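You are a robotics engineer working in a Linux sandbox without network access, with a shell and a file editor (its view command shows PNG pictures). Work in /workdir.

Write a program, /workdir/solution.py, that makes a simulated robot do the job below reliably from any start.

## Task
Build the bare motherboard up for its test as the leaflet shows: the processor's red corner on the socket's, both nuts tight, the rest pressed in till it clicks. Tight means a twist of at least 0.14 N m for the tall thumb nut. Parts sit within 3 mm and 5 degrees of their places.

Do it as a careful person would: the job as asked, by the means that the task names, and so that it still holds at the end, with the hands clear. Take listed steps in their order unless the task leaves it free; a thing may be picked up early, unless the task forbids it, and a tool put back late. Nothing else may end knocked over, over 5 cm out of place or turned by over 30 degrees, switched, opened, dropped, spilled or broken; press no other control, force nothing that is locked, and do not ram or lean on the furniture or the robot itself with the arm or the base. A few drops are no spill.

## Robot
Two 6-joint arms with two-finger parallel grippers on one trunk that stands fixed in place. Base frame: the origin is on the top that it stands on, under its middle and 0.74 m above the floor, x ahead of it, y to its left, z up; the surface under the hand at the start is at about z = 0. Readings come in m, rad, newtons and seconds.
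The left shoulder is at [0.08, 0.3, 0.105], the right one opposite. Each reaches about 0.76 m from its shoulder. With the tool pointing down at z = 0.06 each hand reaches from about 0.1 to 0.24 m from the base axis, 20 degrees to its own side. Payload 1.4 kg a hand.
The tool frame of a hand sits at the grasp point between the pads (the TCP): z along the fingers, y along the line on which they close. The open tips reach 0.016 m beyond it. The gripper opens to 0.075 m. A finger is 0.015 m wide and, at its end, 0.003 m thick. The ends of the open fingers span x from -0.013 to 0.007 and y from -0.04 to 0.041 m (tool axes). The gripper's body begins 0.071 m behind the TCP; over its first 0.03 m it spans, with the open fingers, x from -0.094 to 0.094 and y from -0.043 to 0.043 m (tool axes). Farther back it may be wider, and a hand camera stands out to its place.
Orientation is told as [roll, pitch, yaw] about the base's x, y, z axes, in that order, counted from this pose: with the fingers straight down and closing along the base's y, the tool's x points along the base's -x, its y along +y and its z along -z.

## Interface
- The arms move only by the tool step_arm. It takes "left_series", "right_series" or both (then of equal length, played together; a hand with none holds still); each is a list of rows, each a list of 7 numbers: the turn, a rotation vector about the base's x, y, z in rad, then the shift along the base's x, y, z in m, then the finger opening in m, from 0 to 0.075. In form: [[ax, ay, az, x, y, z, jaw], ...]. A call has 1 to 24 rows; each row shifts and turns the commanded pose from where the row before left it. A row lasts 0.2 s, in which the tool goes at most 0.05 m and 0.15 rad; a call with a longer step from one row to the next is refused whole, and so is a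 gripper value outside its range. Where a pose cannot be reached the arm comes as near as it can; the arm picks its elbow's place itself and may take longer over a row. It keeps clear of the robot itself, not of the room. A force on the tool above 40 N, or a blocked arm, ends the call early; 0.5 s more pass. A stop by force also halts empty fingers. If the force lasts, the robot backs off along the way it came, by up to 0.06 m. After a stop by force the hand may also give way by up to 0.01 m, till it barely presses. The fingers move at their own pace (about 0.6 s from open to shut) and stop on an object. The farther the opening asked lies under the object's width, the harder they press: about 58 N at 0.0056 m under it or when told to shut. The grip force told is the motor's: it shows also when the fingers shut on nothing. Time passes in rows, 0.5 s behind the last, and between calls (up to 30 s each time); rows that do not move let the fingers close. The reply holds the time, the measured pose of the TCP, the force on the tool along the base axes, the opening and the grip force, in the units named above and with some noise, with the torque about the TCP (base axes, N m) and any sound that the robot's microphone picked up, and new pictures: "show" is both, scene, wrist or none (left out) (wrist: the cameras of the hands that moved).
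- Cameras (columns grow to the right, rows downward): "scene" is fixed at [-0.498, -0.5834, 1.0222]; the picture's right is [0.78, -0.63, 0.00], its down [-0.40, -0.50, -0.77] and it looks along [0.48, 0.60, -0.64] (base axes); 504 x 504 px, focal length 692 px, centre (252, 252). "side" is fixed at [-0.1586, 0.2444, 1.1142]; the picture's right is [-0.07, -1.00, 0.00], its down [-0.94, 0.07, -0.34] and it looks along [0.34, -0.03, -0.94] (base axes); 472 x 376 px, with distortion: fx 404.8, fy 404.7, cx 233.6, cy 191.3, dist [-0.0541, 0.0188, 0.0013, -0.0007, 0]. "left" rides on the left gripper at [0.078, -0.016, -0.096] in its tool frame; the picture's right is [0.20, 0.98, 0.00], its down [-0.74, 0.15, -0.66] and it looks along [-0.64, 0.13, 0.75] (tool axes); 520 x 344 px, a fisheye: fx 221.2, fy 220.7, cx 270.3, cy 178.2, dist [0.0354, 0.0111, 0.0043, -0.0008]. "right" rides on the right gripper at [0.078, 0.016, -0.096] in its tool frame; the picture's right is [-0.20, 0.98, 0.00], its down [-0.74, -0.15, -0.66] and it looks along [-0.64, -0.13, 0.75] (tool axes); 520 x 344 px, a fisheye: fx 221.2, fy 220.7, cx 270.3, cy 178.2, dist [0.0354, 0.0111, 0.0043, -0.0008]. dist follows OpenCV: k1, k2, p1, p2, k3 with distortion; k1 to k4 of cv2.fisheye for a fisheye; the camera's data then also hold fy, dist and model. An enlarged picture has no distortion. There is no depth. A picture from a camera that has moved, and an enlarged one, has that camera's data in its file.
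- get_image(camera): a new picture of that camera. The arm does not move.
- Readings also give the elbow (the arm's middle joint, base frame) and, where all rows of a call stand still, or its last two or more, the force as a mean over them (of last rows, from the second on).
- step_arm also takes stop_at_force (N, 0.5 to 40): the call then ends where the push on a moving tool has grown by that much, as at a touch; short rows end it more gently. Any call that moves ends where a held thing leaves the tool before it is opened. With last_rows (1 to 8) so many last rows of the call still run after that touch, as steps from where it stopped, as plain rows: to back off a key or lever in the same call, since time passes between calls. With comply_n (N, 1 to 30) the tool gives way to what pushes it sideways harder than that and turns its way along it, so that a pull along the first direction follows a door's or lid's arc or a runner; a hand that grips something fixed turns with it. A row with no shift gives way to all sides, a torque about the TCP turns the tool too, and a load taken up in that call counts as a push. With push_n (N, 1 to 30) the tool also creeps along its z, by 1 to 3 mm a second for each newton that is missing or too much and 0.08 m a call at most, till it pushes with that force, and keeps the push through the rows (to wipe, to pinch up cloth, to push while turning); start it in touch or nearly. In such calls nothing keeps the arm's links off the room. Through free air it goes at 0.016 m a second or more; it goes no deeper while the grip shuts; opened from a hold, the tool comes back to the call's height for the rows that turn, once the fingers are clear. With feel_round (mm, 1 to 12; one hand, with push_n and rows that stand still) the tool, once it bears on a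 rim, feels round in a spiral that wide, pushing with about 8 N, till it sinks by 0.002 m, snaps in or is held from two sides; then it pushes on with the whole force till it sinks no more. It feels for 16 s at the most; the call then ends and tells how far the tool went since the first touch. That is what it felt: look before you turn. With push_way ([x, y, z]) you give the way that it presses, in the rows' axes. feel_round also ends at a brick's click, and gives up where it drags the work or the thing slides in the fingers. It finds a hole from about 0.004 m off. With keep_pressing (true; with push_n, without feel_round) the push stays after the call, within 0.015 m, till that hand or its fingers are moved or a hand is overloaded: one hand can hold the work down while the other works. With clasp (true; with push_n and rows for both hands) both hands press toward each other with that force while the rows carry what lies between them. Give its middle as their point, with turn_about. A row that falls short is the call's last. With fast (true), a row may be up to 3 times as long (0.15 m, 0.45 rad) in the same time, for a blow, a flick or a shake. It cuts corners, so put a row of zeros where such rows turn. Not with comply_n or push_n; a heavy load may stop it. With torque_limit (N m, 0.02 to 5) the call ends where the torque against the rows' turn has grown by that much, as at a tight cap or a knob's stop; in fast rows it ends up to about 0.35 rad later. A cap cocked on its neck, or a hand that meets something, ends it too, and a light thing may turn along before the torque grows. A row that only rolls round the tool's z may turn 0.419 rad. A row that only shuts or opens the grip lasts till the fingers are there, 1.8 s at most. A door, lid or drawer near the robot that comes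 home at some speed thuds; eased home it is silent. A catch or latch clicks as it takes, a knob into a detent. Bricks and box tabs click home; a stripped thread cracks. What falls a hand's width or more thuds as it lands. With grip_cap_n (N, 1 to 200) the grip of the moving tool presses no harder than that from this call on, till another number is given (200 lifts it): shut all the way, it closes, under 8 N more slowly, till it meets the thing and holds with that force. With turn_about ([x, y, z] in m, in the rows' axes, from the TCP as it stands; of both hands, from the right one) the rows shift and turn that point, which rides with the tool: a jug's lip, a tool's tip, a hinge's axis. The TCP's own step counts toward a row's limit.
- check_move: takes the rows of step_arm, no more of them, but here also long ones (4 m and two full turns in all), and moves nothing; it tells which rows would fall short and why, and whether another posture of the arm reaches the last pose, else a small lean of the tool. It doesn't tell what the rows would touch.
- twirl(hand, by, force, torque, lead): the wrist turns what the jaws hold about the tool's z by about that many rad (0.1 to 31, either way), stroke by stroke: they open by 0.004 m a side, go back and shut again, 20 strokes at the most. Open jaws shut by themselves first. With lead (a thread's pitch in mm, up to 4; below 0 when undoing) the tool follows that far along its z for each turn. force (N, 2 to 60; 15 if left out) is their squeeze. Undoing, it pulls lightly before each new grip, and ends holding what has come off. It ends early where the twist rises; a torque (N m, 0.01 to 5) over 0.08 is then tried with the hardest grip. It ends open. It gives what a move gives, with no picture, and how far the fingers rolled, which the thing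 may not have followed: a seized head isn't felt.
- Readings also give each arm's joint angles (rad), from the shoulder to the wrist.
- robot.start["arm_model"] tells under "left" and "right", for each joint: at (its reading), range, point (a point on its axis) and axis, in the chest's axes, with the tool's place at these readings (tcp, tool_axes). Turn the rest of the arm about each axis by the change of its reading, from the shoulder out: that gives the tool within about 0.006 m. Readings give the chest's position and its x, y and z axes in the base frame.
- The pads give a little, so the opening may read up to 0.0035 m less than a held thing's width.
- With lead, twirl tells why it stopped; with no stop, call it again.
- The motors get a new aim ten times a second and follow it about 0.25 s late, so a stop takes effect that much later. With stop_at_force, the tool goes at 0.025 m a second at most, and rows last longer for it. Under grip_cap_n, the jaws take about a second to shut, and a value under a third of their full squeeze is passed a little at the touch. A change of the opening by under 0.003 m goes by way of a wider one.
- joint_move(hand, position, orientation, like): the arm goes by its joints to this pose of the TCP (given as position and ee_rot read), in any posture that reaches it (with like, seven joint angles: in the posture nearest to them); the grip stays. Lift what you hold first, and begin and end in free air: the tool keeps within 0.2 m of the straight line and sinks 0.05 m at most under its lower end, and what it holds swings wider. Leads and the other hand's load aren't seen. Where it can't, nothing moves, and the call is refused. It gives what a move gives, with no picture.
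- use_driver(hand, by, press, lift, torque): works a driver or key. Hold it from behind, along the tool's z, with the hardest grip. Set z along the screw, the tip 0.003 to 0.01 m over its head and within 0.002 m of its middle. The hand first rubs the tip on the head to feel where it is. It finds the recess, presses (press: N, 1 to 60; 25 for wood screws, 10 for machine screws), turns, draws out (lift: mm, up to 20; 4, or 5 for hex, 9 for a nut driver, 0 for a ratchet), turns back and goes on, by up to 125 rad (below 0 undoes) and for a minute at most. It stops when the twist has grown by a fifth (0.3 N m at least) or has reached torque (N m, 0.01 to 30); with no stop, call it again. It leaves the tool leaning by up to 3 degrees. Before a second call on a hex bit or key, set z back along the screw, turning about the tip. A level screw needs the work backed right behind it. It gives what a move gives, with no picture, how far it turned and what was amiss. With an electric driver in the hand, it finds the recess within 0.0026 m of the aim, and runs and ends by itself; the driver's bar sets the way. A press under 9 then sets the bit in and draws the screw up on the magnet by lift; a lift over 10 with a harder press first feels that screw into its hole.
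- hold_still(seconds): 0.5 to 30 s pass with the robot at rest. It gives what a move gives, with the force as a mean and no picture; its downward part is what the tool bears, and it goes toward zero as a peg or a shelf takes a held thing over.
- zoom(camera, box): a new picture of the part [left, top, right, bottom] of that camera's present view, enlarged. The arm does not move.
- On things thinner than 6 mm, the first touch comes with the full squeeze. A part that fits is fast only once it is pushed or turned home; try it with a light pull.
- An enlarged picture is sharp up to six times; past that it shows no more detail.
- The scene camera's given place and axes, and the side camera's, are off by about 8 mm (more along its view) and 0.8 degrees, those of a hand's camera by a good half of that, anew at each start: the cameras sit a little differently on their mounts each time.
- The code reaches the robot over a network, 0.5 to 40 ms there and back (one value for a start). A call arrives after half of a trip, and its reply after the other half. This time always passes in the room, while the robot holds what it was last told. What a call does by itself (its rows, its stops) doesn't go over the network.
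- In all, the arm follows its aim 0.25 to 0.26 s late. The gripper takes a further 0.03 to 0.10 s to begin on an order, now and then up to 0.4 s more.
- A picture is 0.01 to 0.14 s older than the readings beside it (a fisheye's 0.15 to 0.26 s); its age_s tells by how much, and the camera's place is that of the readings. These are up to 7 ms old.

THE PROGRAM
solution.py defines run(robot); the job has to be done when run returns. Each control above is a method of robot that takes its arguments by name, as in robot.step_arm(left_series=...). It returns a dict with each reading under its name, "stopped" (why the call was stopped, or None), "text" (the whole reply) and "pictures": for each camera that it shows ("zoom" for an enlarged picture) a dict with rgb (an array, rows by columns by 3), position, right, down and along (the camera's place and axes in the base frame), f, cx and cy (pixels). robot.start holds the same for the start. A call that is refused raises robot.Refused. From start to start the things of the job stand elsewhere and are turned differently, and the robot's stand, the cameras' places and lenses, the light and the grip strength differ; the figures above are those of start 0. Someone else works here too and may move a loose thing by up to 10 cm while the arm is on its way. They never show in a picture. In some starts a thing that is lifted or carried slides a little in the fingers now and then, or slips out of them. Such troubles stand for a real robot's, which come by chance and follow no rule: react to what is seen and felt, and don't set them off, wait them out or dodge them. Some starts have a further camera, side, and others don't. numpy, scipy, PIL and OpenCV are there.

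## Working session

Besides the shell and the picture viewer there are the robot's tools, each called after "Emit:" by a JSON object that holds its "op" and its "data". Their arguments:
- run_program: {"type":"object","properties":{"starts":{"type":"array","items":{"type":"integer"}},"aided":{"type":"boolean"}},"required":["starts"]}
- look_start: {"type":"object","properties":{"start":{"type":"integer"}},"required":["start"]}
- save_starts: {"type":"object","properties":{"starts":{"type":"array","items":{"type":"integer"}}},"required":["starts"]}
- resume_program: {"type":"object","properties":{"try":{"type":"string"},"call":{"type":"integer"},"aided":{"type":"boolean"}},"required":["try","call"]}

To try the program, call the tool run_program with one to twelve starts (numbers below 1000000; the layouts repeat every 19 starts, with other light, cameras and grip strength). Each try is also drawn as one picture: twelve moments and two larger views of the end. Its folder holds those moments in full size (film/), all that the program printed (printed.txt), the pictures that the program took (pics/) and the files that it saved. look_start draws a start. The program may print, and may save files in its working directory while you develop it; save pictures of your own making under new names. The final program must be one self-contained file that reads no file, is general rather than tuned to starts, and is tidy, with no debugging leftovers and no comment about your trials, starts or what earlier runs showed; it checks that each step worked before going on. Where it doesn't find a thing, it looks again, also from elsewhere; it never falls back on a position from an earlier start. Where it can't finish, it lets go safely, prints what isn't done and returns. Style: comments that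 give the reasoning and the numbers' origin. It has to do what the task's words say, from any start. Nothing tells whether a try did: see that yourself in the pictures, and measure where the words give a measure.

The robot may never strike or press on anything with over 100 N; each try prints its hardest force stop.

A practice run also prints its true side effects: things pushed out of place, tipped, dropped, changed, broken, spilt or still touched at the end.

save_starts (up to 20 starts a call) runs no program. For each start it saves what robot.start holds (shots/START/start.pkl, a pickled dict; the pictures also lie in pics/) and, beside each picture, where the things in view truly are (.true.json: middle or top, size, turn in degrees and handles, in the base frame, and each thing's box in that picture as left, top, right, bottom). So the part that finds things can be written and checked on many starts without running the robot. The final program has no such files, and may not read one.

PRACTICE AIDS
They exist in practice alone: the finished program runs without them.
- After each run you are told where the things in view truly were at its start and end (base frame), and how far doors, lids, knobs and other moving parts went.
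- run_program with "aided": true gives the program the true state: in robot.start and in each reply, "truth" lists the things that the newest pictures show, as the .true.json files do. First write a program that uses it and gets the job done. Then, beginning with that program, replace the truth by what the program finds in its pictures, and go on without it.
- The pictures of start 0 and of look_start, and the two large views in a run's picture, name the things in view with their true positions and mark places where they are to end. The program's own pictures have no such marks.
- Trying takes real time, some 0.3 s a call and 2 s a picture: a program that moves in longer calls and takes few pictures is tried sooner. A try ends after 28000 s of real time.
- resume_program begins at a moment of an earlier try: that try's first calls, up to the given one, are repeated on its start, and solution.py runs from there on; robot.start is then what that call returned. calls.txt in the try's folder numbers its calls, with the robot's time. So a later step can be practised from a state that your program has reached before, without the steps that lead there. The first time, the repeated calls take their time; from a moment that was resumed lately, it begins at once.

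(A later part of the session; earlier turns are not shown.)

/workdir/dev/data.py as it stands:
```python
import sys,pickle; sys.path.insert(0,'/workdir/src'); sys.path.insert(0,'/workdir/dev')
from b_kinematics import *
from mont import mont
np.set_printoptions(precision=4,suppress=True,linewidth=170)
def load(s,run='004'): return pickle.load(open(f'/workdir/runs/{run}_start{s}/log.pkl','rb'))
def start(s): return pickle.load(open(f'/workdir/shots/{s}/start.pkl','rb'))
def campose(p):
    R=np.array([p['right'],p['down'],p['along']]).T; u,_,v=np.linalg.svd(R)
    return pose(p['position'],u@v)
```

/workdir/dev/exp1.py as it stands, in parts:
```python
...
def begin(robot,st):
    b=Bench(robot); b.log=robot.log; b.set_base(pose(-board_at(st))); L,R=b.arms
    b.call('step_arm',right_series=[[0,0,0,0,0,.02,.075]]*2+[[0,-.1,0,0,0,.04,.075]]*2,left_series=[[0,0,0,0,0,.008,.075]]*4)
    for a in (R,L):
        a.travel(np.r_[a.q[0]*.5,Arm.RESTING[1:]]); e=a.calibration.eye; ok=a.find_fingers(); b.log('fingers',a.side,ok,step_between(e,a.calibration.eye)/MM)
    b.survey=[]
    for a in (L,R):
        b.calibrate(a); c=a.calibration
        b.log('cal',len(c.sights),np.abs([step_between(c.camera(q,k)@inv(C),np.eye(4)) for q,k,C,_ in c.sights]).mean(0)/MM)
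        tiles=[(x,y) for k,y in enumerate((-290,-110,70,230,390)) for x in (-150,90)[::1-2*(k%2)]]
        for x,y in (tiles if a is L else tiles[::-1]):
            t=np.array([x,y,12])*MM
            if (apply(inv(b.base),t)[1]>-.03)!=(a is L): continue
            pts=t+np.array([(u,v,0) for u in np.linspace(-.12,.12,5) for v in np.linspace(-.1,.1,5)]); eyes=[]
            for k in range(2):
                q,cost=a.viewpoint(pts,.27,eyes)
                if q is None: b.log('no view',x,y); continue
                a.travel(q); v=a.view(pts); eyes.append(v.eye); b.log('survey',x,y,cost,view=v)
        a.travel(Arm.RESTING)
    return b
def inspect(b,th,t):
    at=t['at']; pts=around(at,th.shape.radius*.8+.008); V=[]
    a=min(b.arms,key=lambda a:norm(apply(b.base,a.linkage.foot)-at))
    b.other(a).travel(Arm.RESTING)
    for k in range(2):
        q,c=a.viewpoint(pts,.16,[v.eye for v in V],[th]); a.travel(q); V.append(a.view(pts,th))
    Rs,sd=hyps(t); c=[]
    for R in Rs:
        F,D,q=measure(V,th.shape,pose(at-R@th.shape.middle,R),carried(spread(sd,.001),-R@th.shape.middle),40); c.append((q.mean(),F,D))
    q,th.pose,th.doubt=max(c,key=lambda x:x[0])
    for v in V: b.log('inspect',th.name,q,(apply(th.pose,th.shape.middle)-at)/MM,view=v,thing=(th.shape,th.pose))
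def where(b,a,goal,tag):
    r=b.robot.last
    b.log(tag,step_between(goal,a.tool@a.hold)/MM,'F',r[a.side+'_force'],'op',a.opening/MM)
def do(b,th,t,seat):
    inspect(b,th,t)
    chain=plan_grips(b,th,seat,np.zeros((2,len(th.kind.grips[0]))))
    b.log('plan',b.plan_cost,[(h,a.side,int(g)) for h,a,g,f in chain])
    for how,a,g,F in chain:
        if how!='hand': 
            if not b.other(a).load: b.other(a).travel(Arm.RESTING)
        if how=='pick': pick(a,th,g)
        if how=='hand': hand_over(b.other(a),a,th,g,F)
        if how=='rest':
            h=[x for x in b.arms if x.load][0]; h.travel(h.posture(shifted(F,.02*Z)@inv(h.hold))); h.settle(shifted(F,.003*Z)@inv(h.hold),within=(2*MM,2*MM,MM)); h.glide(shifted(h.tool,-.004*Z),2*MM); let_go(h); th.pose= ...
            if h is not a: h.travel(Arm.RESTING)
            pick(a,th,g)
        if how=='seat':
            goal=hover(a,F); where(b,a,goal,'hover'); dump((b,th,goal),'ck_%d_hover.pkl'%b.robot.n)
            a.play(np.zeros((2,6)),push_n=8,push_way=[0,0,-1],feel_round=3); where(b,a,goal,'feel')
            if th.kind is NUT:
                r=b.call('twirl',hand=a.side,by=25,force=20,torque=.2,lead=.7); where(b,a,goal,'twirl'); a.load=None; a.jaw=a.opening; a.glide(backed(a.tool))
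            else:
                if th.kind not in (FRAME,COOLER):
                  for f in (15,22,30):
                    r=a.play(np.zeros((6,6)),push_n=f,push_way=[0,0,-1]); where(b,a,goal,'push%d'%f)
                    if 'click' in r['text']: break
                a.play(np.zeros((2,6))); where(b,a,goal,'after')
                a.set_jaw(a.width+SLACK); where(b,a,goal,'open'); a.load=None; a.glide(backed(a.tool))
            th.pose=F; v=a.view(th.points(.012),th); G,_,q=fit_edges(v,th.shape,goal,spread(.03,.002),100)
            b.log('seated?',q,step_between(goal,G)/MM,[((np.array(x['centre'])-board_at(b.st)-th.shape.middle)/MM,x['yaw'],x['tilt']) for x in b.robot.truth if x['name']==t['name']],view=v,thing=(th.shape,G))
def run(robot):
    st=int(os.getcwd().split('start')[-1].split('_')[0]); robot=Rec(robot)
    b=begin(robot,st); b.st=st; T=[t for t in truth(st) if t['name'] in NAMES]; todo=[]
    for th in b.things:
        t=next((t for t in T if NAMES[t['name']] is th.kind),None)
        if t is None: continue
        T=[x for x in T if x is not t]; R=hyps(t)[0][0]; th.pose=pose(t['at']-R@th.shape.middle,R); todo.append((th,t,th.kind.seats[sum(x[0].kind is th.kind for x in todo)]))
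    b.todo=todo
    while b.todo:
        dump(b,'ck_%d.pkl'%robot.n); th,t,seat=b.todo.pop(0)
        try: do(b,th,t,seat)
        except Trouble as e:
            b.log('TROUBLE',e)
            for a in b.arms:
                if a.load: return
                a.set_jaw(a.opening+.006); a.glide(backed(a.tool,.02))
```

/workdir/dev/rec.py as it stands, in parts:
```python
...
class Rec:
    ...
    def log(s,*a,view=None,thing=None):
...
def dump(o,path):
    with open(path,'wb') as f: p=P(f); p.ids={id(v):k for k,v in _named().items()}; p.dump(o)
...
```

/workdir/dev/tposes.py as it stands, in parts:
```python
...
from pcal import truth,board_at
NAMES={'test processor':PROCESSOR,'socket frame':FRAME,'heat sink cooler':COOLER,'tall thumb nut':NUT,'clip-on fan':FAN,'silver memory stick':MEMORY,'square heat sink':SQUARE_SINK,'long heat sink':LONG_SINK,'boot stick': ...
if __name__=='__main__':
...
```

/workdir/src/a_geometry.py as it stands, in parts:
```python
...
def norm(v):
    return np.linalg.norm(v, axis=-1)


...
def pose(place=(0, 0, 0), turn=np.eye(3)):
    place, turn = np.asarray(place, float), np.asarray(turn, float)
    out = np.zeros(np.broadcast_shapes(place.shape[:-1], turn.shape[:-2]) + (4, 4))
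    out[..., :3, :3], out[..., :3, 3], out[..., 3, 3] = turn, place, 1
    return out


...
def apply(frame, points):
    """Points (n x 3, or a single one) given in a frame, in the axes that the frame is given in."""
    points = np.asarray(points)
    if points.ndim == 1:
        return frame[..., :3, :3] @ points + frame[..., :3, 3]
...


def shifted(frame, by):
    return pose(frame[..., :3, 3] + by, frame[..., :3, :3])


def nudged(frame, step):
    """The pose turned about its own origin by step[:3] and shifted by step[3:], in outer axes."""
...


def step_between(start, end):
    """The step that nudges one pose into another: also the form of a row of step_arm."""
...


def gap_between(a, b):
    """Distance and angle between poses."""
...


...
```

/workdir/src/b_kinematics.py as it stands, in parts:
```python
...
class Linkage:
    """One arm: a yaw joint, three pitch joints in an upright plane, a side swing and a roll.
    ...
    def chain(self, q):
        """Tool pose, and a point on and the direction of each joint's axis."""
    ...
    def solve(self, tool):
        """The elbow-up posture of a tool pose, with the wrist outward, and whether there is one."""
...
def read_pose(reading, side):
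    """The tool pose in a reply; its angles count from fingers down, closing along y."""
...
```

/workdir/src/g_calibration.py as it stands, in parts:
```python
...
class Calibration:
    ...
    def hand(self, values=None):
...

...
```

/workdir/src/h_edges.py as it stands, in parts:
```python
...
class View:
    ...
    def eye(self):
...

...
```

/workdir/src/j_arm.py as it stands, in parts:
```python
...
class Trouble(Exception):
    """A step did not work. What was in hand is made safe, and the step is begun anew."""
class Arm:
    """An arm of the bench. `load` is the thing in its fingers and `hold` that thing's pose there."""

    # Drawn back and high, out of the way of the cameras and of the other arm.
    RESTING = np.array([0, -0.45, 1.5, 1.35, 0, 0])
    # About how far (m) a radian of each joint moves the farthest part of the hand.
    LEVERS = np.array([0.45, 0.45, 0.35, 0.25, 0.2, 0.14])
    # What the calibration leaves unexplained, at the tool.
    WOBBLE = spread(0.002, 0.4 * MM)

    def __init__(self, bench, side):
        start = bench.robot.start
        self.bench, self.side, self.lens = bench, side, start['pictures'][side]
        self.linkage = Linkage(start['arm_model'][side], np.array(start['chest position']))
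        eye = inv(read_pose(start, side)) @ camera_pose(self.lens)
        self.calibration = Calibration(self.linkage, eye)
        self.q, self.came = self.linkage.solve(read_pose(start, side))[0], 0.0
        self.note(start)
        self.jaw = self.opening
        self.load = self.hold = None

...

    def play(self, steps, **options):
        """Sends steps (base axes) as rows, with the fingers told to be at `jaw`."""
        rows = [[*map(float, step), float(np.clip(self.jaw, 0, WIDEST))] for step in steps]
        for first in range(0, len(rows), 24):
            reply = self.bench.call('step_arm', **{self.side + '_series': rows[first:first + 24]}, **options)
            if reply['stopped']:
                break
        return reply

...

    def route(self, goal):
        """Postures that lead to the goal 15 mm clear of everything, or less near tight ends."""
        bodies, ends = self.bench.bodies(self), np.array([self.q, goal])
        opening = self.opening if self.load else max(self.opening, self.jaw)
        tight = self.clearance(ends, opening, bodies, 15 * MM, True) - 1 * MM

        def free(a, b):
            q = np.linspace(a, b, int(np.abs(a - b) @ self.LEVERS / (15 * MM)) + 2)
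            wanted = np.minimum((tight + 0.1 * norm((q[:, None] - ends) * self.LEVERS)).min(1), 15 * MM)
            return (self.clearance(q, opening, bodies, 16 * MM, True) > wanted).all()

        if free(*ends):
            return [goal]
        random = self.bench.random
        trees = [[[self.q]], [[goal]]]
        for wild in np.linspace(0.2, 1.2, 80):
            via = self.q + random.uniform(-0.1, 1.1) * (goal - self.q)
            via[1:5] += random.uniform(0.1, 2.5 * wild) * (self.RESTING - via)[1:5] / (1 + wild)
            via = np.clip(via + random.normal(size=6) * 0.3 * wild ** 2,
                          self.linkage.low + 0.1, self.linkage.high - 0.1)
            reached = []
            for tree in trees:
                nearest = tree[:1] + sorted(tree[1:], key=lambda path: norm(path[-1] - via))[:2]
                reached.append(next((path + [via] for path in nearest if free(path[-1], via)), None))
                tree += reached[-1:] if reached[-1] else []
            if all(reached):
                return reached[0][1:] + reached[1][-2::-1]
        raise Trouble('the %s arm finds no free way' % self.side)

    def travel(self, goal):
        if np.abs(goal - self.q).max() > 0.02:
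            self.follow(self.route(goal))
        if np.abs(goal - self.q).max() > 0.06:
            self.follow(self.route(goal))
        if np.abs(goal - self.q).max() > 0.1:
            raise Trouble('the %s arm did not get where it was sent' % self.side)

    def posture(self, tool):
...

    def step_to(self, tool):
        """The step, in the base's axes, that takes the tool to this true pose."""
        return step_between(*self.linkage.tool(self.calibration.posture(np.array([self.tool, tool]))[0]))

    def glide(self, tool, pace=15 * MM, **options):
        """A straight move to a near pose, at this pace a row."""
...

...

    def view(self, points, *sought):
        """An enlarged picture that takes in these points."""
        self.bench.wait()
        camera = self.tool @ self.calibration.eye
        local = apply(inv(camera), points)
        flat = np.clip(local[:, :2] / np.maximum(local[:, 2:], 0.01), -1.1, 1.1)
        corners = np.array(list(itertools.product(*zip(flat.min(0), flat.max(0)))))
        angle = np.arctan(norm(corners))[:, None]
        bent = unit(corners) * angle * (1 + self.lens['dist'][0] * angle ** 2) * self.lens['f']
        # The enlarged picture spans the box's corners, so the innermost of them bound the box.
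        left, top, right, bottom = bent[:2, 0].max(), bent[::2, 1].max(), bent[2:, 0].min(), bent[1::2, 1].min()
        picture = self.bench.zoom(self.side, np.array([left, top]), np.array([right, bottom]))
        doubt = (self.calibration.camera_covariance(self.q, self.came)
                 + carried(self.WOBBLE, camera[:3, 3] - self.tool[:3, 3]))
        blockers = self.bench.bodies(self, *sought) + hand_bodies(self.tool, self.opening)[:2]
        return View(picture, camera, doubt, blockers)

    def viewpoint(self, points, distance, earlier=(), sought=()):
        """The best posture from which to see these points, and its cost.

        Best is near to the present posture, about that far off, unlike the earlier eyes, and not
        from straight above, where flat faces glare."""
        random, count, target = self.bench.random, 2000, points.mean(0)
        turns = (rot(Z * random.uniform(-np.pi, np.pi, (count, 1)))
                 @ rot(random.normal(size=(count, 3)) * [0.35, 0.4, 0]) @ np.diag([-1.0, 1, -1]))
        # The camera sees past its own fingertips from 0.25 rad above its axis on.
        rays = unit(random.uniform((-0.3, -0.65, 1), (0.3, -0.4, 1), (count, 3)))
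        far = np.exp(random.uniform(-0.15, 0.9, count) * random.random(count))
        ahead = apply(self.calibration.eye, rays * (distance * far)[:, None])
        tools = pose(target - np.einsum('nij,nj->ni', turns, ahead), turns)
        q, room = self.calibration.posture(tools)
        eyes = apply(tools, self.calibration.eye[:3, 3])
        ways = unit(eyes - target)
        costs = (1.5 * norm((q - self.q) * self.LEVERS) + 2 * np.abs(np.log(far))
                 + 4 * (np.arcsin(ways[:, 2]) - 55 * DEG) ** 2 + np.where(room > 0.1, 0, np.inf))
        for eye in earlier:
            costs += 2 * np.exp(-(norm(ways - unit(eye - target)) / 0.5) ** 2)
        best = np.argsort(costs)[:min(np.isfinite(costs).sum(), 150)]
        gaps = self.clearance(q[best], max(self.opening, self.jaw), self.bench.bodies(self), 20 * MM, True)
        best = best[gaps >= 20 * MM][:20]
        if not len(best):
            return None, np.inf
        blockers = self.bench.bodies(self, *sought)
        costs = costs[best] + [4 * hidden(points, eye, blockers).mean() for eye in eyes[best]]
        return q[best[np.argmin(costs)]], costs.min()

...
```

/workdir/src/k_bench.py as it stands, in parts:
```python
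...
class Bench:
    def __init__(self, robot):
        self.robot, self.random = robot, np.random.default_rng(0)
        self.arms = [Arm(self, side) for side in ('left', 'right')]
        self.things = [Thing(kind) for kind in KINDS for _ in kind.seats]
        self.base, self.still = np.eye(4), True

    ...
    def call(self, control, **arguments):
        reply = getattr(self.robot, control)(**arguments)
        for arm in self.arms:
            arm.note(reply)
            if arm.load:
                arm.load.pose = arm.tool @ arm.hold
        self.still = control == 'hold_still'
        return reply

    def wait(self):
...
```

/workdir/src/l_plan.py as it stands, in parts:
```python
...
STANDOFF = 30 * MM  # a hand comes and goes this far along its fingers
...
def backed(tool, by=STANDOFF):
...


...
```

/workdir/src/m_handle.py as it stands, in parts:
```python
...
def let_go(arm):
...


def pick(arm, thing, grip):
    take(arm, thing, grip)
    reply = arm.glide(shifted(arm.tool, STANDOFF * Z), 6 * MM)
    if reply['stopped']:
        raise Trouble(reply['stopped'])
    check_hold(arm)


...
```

View /tmp/m.png

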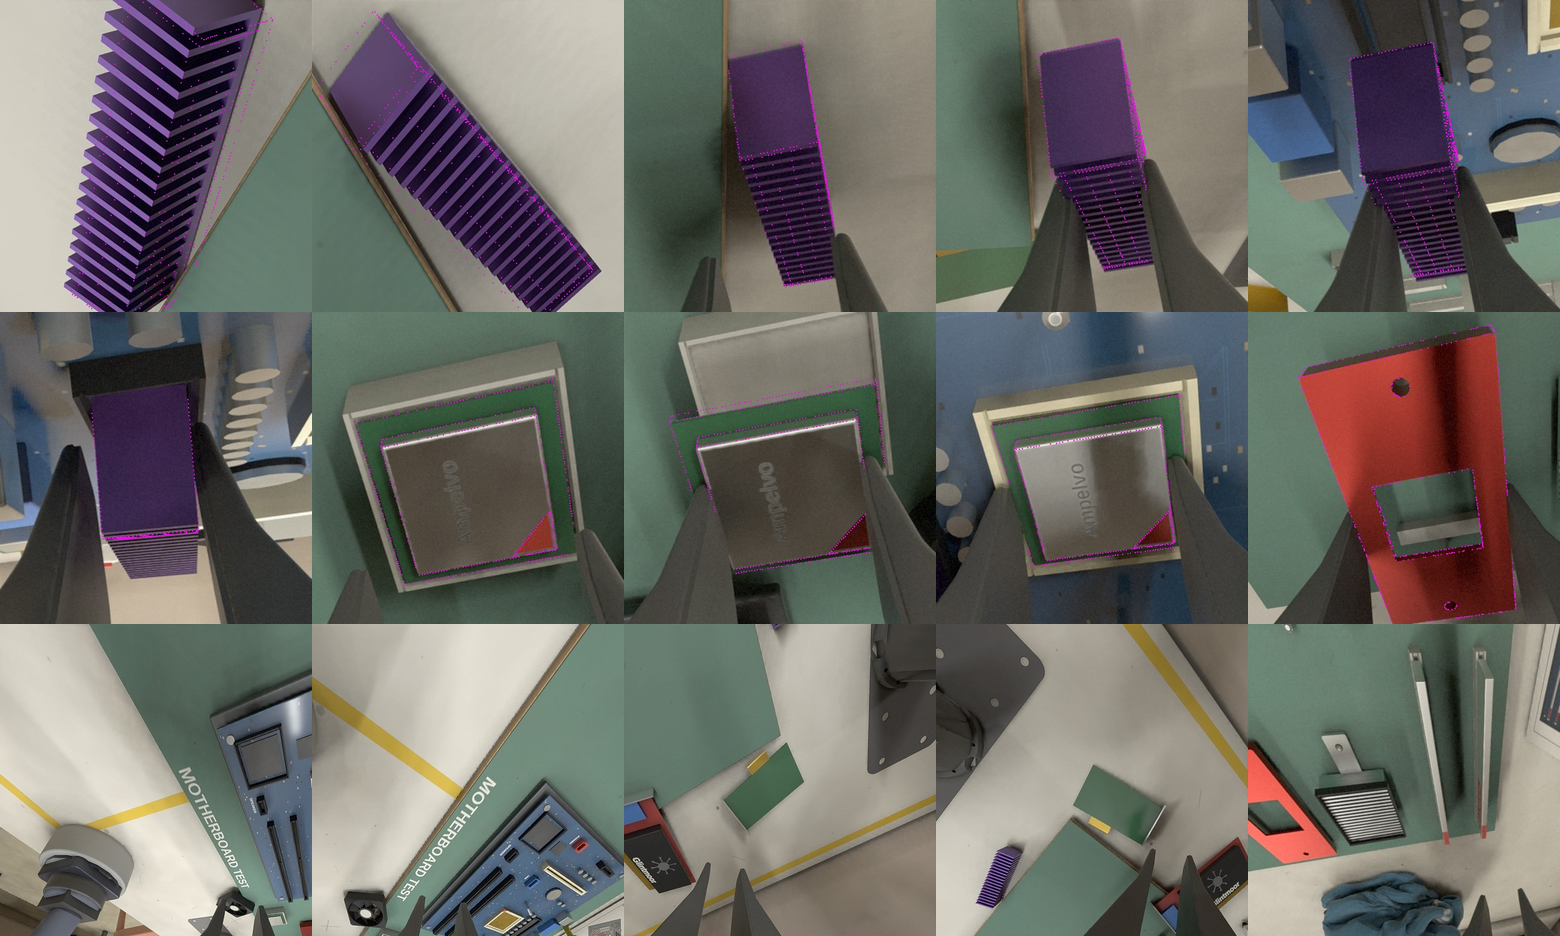

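View /workdir/runs/007_start11/film.png

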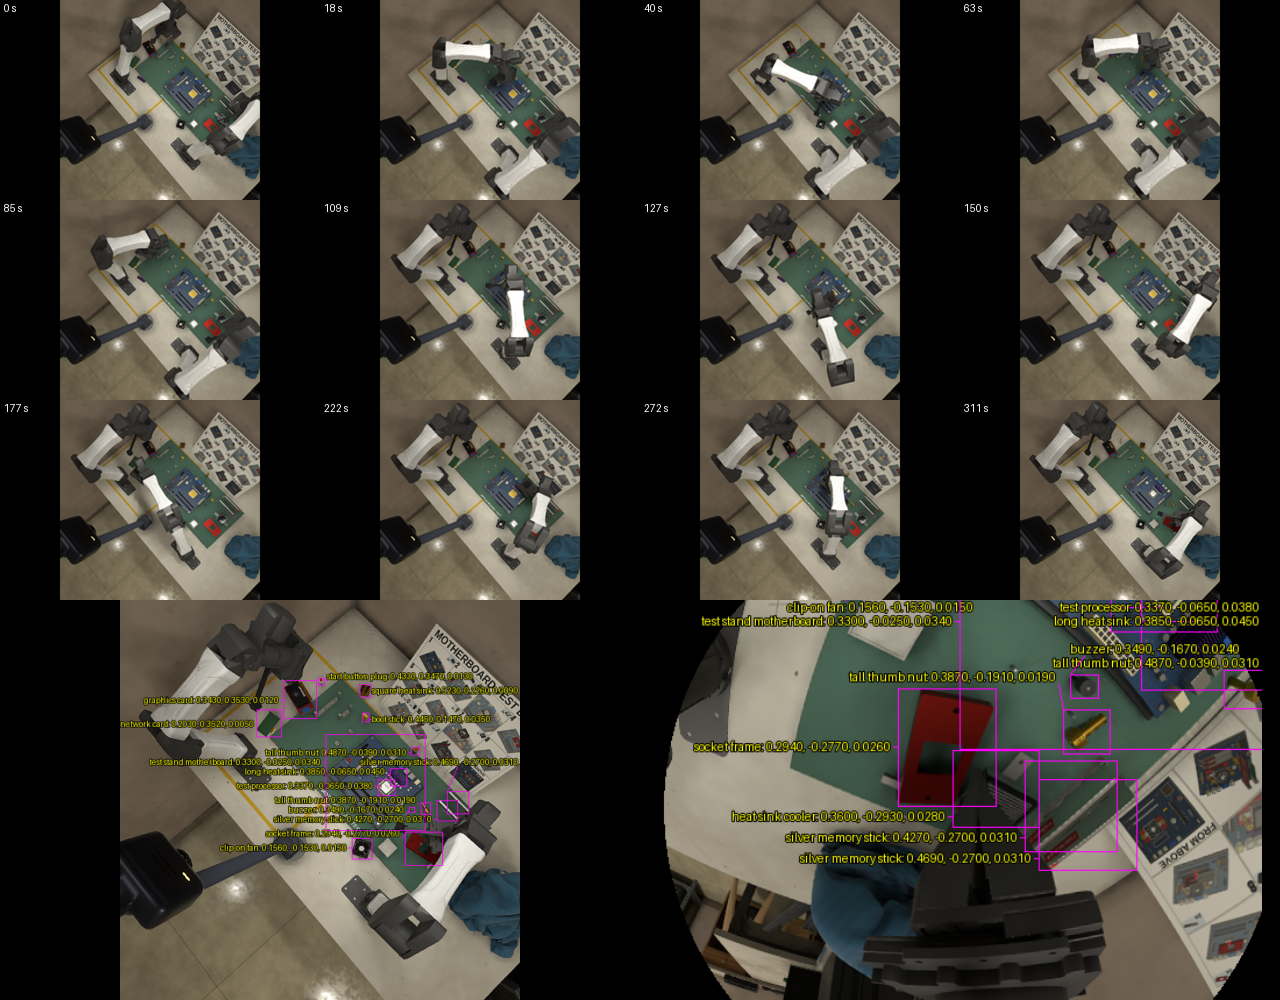

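```bash
cd /workdir/dev && cat >> rec.py <<'E'
def rundir(a):
    x,y=a.split('_'); return (glob.glob('/workdir/runs/%03d_*start%s'%(int(x),y))+glob.glob('/workdir/runs/%03d_*start%s_*'%(int(x),y)))[0]
def replies(a):
    out=[]
    with open(rundir(a)+'/replies.pkl','rb') as f:
        while True:
            try: out.append(pickle.load(f))
            except EOFError: return out
E
OMP_NUM_THREADS=1 python3 - <<'E'
from exp1 import *
import json
from data import start
R=replies('7_11'); lens=start(11)['pictures']['left']; K=np.array([[lens['f'],0,lens['cx']],[0,lens['fy'],lens['cy']],[0,0,1]])
J=sorted(glob.glob(rundir('7_11')+'/pics/*zoom*.json')); Zs=[kw for n,kw,r in R if n=='zoom']; print(len(J),len(Zs),lens['cx'],lens['cy'],lens['f'])
np.set_printoptions(precision=2)
for kw,j in list(zip(Zs,J))[::4]:
    p=json.load(open(j)); p=p.get('camera',p) if isinstance(p.get('camera'),dict) else p
    b=kw['box']; u=cv2.fisheye.undistortPoints(np.array([[[b[0],b[1]],[b[2],b[1]],[b[0],b[3]],[b[2],b[3]]]],float),K,lens['dist'])[0]
    print(b,u.min(0),u.max(0),'|',np.array([-p['cx'],-p['cy'],520-p['cx'],520-p['cy']])/p['f'])
last=None
for i,(n,kw,r) in enumerate(R):
    for t in r.get('truth') or []:
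        if t['name']=='tall thumb nut' and t['centre'][1]<-.1 and t['centre']!=last: print(i+1,t['centre']); last=t['centre']
E
```

```text
56 56 270.3 178.2 221.2
[175, 124, 371, 239] [-0.47 -0.27] [0.5 0.3] | [-0.47 -0.46  0.5   0.5 ]
[108, 16, 308, 144] [-1.08 -1.08] [ 0.21 -0.16] | [-1.08 -1.26  0.21  0.02]
[119, 12, 334, 150] [-0.99 -1.09] [ 0.36 -0.13] | [-0.99 -1.28  0.36  0.06]
[108, 16, 324, 130] [-1.08 -1.08] [ 0.3  -0.23] | [-1.08 -1.34  0.3   0.03]
[123, 11, 340, 148] [-0.95 -1.08] [ 0.39 -0.14] | [-0.95 -1.28  0.39  0.06]
[183, 13, 424, 183] [-0.5  -1.08] [1.   0.03] | [-0.5  -1.28  1.01  0.23]
[171, 4, 390, 149] [-0.59 -1.08] [ 0.74 -0.14] | [-0.59 -1.28  0.74  0.06]
[146, 4, 299, 168] [-0.78 -1.09] [ 0.16 -0.05] | [-0.83 -1.09  0.21 -0.05]
[215, 16, 432, 159] [-0.3  -1.08] [ 1.07 -0.09] | [-0.3  -1.27  1.07  0.11]
[108, 16, 321, 135] [-1.08 -1.08] [ 0.28 -0.2 ] | [-1.08 -1.32  0.28  0.04]
[244, 83, 309, 162] [-0.13 -0.46] [ 0.19 -0.07] | [-0.16 -0.46  0.22 -0.07]
[245, 114, 316, 194] [-0.12 -0.3 ] [0.21 0.07] | [-0.14 -0.3   0.24  0.07]
[227, 106, 320, 183] [-0.2  -0.34] [0.24 0.02] | [-0.2  -0.38  0.24  0.06]
[169, 6, 284, 136] [-0.6  -1.03] [ 0.08 -0.19] | [-0.68 -1.03  0.15 -0.19]
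1 [0.393, -0.171, 0.031]
169 [0.387, -0.191, 0.019]
```

```bash
cd /workdir/dev && OMP_NUM_THREADS=1 python3 - <<'E'
from exp1 import *
from data import start,load
np.set_printoptions(precision=3)
d=start(7); L=Linkage(d['arm_model']['left'],np.array(d['chest position']))
def jac(L,q):
    tool,points,axes=L.chain(q); return np.c_[axes,np.cross(axes,tool[:3,3]-points)]
for s in (7,26):
    lg=load(s,'006'); E=np.array([e['cmd']-e['q'] for e in lg]); T=np.array([jac(L,e['q'])@np.r_[e['t'],e['f']] for e in lg])
    for k in range(6):
        p=np.polyfit(E[:,k],T[:,k],1); print(s,k,p,np.corrcoef(E[:,k],T[:,k])[0,1].round(2),E[:,k].std().round(4))
R=replies('7_11'); d=start(11); L=Linkage(d['arm_model']['right'],np.array(d['chest position']))
for i in list(range(153,163))+list(range(193,203)):
    n,kw,r=R[i]
    if n=='zoom': continue
    T=read_pose(r,'right'); q=L.solve(T)[0]; print(i+1,q,jac(L,q)@np.r_[r['right_torque'],r['right_force']],T[:3,3],T[2,2].round(2))
E
```

```text
7 0 [-12.208   0.024] -0.16 0.0028
7 1 [-4.477  0.067] -0.05 0.0053
7 2 [-11.576   0.121] -0.08 0.0066
7 3 [-13.323   0.005] -0.08 0.0049
7 4 [-6.042 -0.003] -0.23 0.0037
7 5 [-4.796  0.009] -0.23 0.0038
26 0 [4.493 0.005] 0.06 0.0027
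26 1 [-9.352  0.074] -0.12 0.0062
26 2 [17.763  0.124] 0.18 0.0098
26 3 [-36.877   0.083] -0.33 0.0071
26 4 [-5.338  0.003] -0.2 0.0039
26 5 [-1.426 -0.003] -0.07 0.0037
154 [ 0.47   0.353  1.427  1.12  -0.514 -1.066] [ 0.152  0.     0.319  0.278 -0.009  0.097] [ 0.39  -0.079  0.065] -0.85
155 [ 0.418  0.322  1.522  1.014 -0.634 -1.096] [ 0.812 -3.686 -2.041  0.3   -0.9    0.16 ] [ 0.391 -0.08   0.06 ] -0.77
156 [ 0.419  0.322  1.523  1.015 -0.634 -1.101] [ 0.432 -5.626 -3.888 -0.192 -1.028  0.15 ] [ 0.391 -0.08   0.06 ] -0.77
157 [ 0.417  0.314  1.541  0.994 -0.641 -1.099] [ 0.478 -6.624 -4.36   0.065 -1.255  0.316] [ 0.39  -0.08   0.059] -0.77
158 [ 0.41   0.324  1.563  0.953 -0.677 -1.089] [ 0.073 -8.615 -4.986  0.421 -1.522  0.402] [ 0.39  -0.076  0.053] -0.74
159 [ 0.41   0.324  1.564  0.952 -0.679 -1.089] [-0.202 -8.351 -4.921  0.333 -1.43   0.397] [ 0.39  -0.076  0.053] -0.74
160 [ 0.404  0.337  1.573  0.94  -0.678 -1.091] [-0.719 -7.541 -4.293  0.491 -1.381  0.364] [ 0.391 -0.078  0.046] -0.75
161 [ 0.387  0.333  1.58   0.948 -0.696 -1.16 ] [ 1.617 -3.536 -3.599 -1.069 -1.476  0.134] [ 0.393 -0.083  0.047] -0.74
162 [ 0.387  0.335  1.578  0.95  -0.697 -1.162] [ 1.972 -3.244 -2.864 -0.643 -1.557  0.181] [ 0.393 -0.083  0.046] -0.74
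194 [ 0.781  0.537  1.154  1.509  0.004 -0.851] [ 0.239 -0.138 -0.527 -0.422 -0.067 -0.068] [ 0.341 -0.069  0.064] -1.0
195 [ 0.791  0.521  1.209  1.447  0.018 -0.847] [ 0.13  -2.81  -1.251  0.87   0.068  0.06 ] [ 0.341 -0.067  0.056] -1.0
196 [ 0.789  0.521  1.21   1.446  0.018 -0.846] [ 0.179 -4.906 -3.715  0.02   0.228 -0.123] [ 0.341 -0.068  0.056] -1.0
197 [ 0.79   0.511  1.224  1.431  0.018 -0.845] [ 0.507 -6.574 -4.656  0.412  0.281 -0.068] [ 0.341 -0.068  0.055] -1.0
198 [ 0.792  0.506  1.239  1.419  0.027 -0.842] [ 0.317 -8.852 -5.673  1.058  0.503 -0.004] [ 0.341 -0.069  0.054] -1.0
199 [ 0.792  0.506  1.239  1.419  0.027 -0.842] [ 0.216 -8.238 -5.572  0.683  0.478 -0.038] [ 0.341 -0.069  0.054] -1.0
200 [ 0.792  0.507  1.239  1.41   0.034 -0.84 ] [ 0.485 -8.217 -5.156  1.052  0.36   0.041] [ 0.343 -0.068  0.053] -1.0
201 [ 0.793  0.512  1.225  1.425  0.033 -0.841] [-0.299 -2.199  0.028  1.639  0.233  0.168] [ 0.343 -0.068  0.055] -1.0
202 [ 0.793  0.512  1.225  1.425  0.033 -0.841] [-0.034 -3.29  -1.287  1.126  0.276  0.075] [ 0.343 -0.068  0.055] -1.0
```

```bash
cd /workdir/src && python3 - <<'E'
s=open('j_arm.py').read()
s=s.replace('''    """An arm of the bench. `load` is the thing in its fingers and `hold` that thing's pose there."""
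''','''    """An arm of the bench.

    `aim` and `read` are its commanded and read tool poses in the base frame, `tool` the true one
    in the world. `load` is the thing in its fingers and `hold` that thing's pose in the tool."""
''')
s=s.replace('''    # What the calibration leaves''','''    # The joints' stiffness (N m per rad), from the torques read while pressing.
    STIFFNESS = np.array([80, 80, 80, 10, 10, 10])
    # What the calibration leaves''')
s=s.replace("        self.jaw = self.opening\n","        self.aim, self.jaw = self.read, self.opening\n")
a=s.index("    def play("); b=s.index("    def route(")
s=s[:a]+'''    def play(self, aims):
        """Sends these aims as rows, with the fingers told to be at `jaw`."""
        aims = np.array([self.aim, *aims])
        rows = [[*map(float, step), float(np.clip(self.jaw, 0, WIDEST))]
                for step in step_between(aims[:-1], aims[1:])]
        for first in range(0, len(rows), 24):
            reply = self.bench.call('step_arm', **{self.side + '_series': rows[first:first + 24]})
            if reply['stopped']:
                self.aim = self.read
                raise Trouble(reply['stopped'])
        self.aim = aims[-1]

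    def follow(self, postures):
        """Goes through postures by straight joint moves, in rows a tenth short of their limits."""
        aims = []
        for start, end in zip([self.linkage.solve(self.aim)[0], *postures], postures):
            for count in itertools.count(1):
                tools = self.linkage.tool(np.linspace(start, end, count + 1))
                shift, turn = gap_between(tools[:-1], tools[1:])
                if shift.max() < 0.045 and turn.max() < 0.135:
                    break
            # A short last row lets the lagging arm catch up before it turns a corner.
            aims += [*tools[1:-1], self.linkage.tool(end + (start - end) * 0.2 / count), tools[-1]]
        self.play(aims)

    def slide(self, aim, pace=15 * MM, rest=0):
        """Moves the aim along a straight line at this pace a row, and rests there for some rows."""
        step = step_between(self.aim, aim)
        count = int(max(norm(step[3:]) / pace, norm(step[:3]) / 0.1)) + 1
        self.play([*nudged(self.aim, np.outer(np.arange(count) + 1, step / count))] + [aim] * rest)

'''+s[b:]
s=s.replace('''        if np.abs(goal - self.q).max() > 0.06:
            self.follow''','''        if np.abs(goal - self.q).max() > 0.06:
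            self.bench.log('AGAIN', (goal - self.q) * 1e3)
            self.aim = self.read
            self.follow''')
a=s.index("    def step_to("); b=s.index("    def view(")
s=s[:a]+'''    def glide(self, tool, pace=15 * MM):
        """A straight move to a near pose."""
        self.slide(self.linkage.tool(self.posture(tool)), pace)

    def settle(self, tool, point=TIP * Z, within=(0.6 * MM,) * 3, angle=0.008):
        """Glides to a pose and corrects until a point of the tool is that near along the world's axes.

        The joints stick and slip by some thousandths of a radian, so each correction is a new
        throw; the demands ease a little with each."""
        self.glide(tool, 8 * MM)
        wanted = self.aim
        for tries in range(20):
            miss = (apply(tool, point) - apply(self.tool, point)) / within
            if max(norm(miss[:2]), abs(miss[2]), gap_between(self.tool, tool)[1] / angle) < 1 + tries / 10:
                return
            here = self.linkage.tool(self.calibration.posture(self.tool)[0])
            self.slide(nudged(self.aim, step_between(here, wanted)))
            if gap_between(self.aim, wanted)[0] > 10 * MM:
                break
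        raise Trouble('the %s hand is held off its place' % self.side)

    def leaning(self, tool, point, force):
        """The aim with which a point of the tool, held at this pose, presses with this force alone.

        The wrist is far softer than the rest, so an aim that is merely too deep would tip the hand."""
        q = self.posture(tool)
        read, points, axes = self.linkage.chain(q)
        torques = force @ np.cross(axes, apply(read, point) - points).T
        return self.linkage.tool(q + torques / self.STIFFNESS)

    def set_jaw(self, jaw):
        self.jaw = jaw
        self.play([self.aim] * 2)

'''+s[b:]
s=s.replace('''        random, count, target = self.bench.random, 2000, points.mean(0)
        turns = (rot(Z * random.uniform(-np.pi, np.pi, (count, 1)))
                 @ rot(random.normal(size=(count, 3)) * [0.35, 0.4, 0]) @ np.diag([-1.0, 1, -1]))
''','''        random, count, target = self.bench.random, 4000, points.mean(0)
        out = target - apply(self.bench.base, self.linkage.foot)
        angles = random.normal(size=(3, count, 1)) * [[[0.5]], [[0.4]], [[1.3]]]
        turns = (rot(Z * np.arctan2(out[1], out[0])) @ rot(Y * (angles[0] - 0.25)) @ rot(X * angles[1])
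                 @ rot(Z * angles[2]) @ np.diag([-1.0, 1, -1]))
''').replace("random.uniform(-0.15, 0.9, count)","random.uniform(-0.4, 1.1, count)")
open('j_arm.py','w').write(s)
s=open('k_bench.py').read()
s=s.replace("        self.still = control == 'hold_still'\n","        self.still = control == 'hold_still'\n        self.clicks += 'click' in reply['text']\n").replace("self.base, self.still = np.eye(4), True","self.base, self.still, self.clicks = np.eye(4), True, 0")
open('k_bench.py','w').write(s)
s=open('m_handle.py').read()
s=s.replace('''    reply = arm.glide(shifted(arm.tool, STANDOFF * Z), 6 * MM)
    if reply['stopped']:
        raise Trouble(reply['stopped'])
''','''    arm.glide(shifted(arm.tool, STANDOFF * Z), 6 * MM)
''')
open('m_handle.py','w').write(s)
s=open('../dev/exp1.py').read()
a=s.index("            a.play(np.zeros((2,6)),push_n=8"); b=s.index("            th.pose=F; v=a.view")
s=s[:a]+'''            pt=a.hold[:3,3]; n0=b.clicks
            def level(): return shifted(goal,max(th.pose[2,3]-goal[2,3],-3*MM)*Z)@inv(a.hold)
            a.slide(shifted(a.aim,-(th.kind.entry-th.kind.drop+4*MM)*Z),2.5*MM); where(b,a,goal,'down')
            if th.kind is not FRAME:
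                a.slide(a.leaning(level(),pt,-3*Z),4*MM); where(b,a,goal,'3N')
                a.play(a.leaning(level(),pt,np.array([(2*np.cos(x),2*np.sin(x),-3) for x in np.arange(8)*np.pi/3]+[(0,0,-3)]))); where(b,a,goal,'wiggle')
            if th.kind is NUT:
                a.slide(a.leaning(level(),pt,-1*Z),4*MM)
                r=b.call('twirl',hand=a.side,by=25,force=20,torque=.2,lead=.7); where(b,a,goal,'twirl'); a.load=None; a.jaw=a.opening; a.aim=a.read; a.glide(backed(a.tool))
            else:
                if th.kind not in (FRAME,COOLER,PROCESSOR):
                  for f in (8,14,20,26,32,37):
                    a.slide(a.leaning(level(),pt,-f*Z),10*MM,2); where(b,a,goal,'push%d'%f)
                    if b.clicks>n0: break
                if th.kind is not FRAME: a.glide(level()); where(b,a,goal,'after')
                let_go(a)
'''+s[b:]
s=s.replace("'op',a.opening/MM)","'op',a.opening/MM); pickle.dump((a.side,a.linkage.solve(a.aim)[0],a.q,a.linkage.chain(a.q),r[a.side+'_torque'],r[a.side+'_force']),open('stiff.pkl','ab'))")
s=s.replace('''                if a.load: return
                a.set_jaw(a.opening+.006); a.glide(backed(a.tool,.02))''','''                if a.load and a.opening>.0003 and a.tool[2,3]>.13: return
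                a.load=None; a.slide(a.read); a.set_jaw(a.opening+.006)
                if a.tool[2,3]<.13: a.glide(backed(a.tool,.02))''')
s=s.replace("L,R=b.arms\n    b.call('step_arm',right_series=[[0,0,0,0,0,.02,.075]]*2+[[0,-.1,0,0,0,.04,.075]]*2,left_series=[[0,0,0,0,0,.008,.075]]*4)","L,R=b.arms\n    R.slide(nudged(R.aim,[0,-.35,0,0,0,.11]),.03); L.slide(shifted(L.aim,.02*Z))")
s=s.replace("th.shape.radius*.8+.008","th.shape.radius*1.2+.012")
open('../dev/exp1.py','w').write(s)
E
```

```text
(no output)
```

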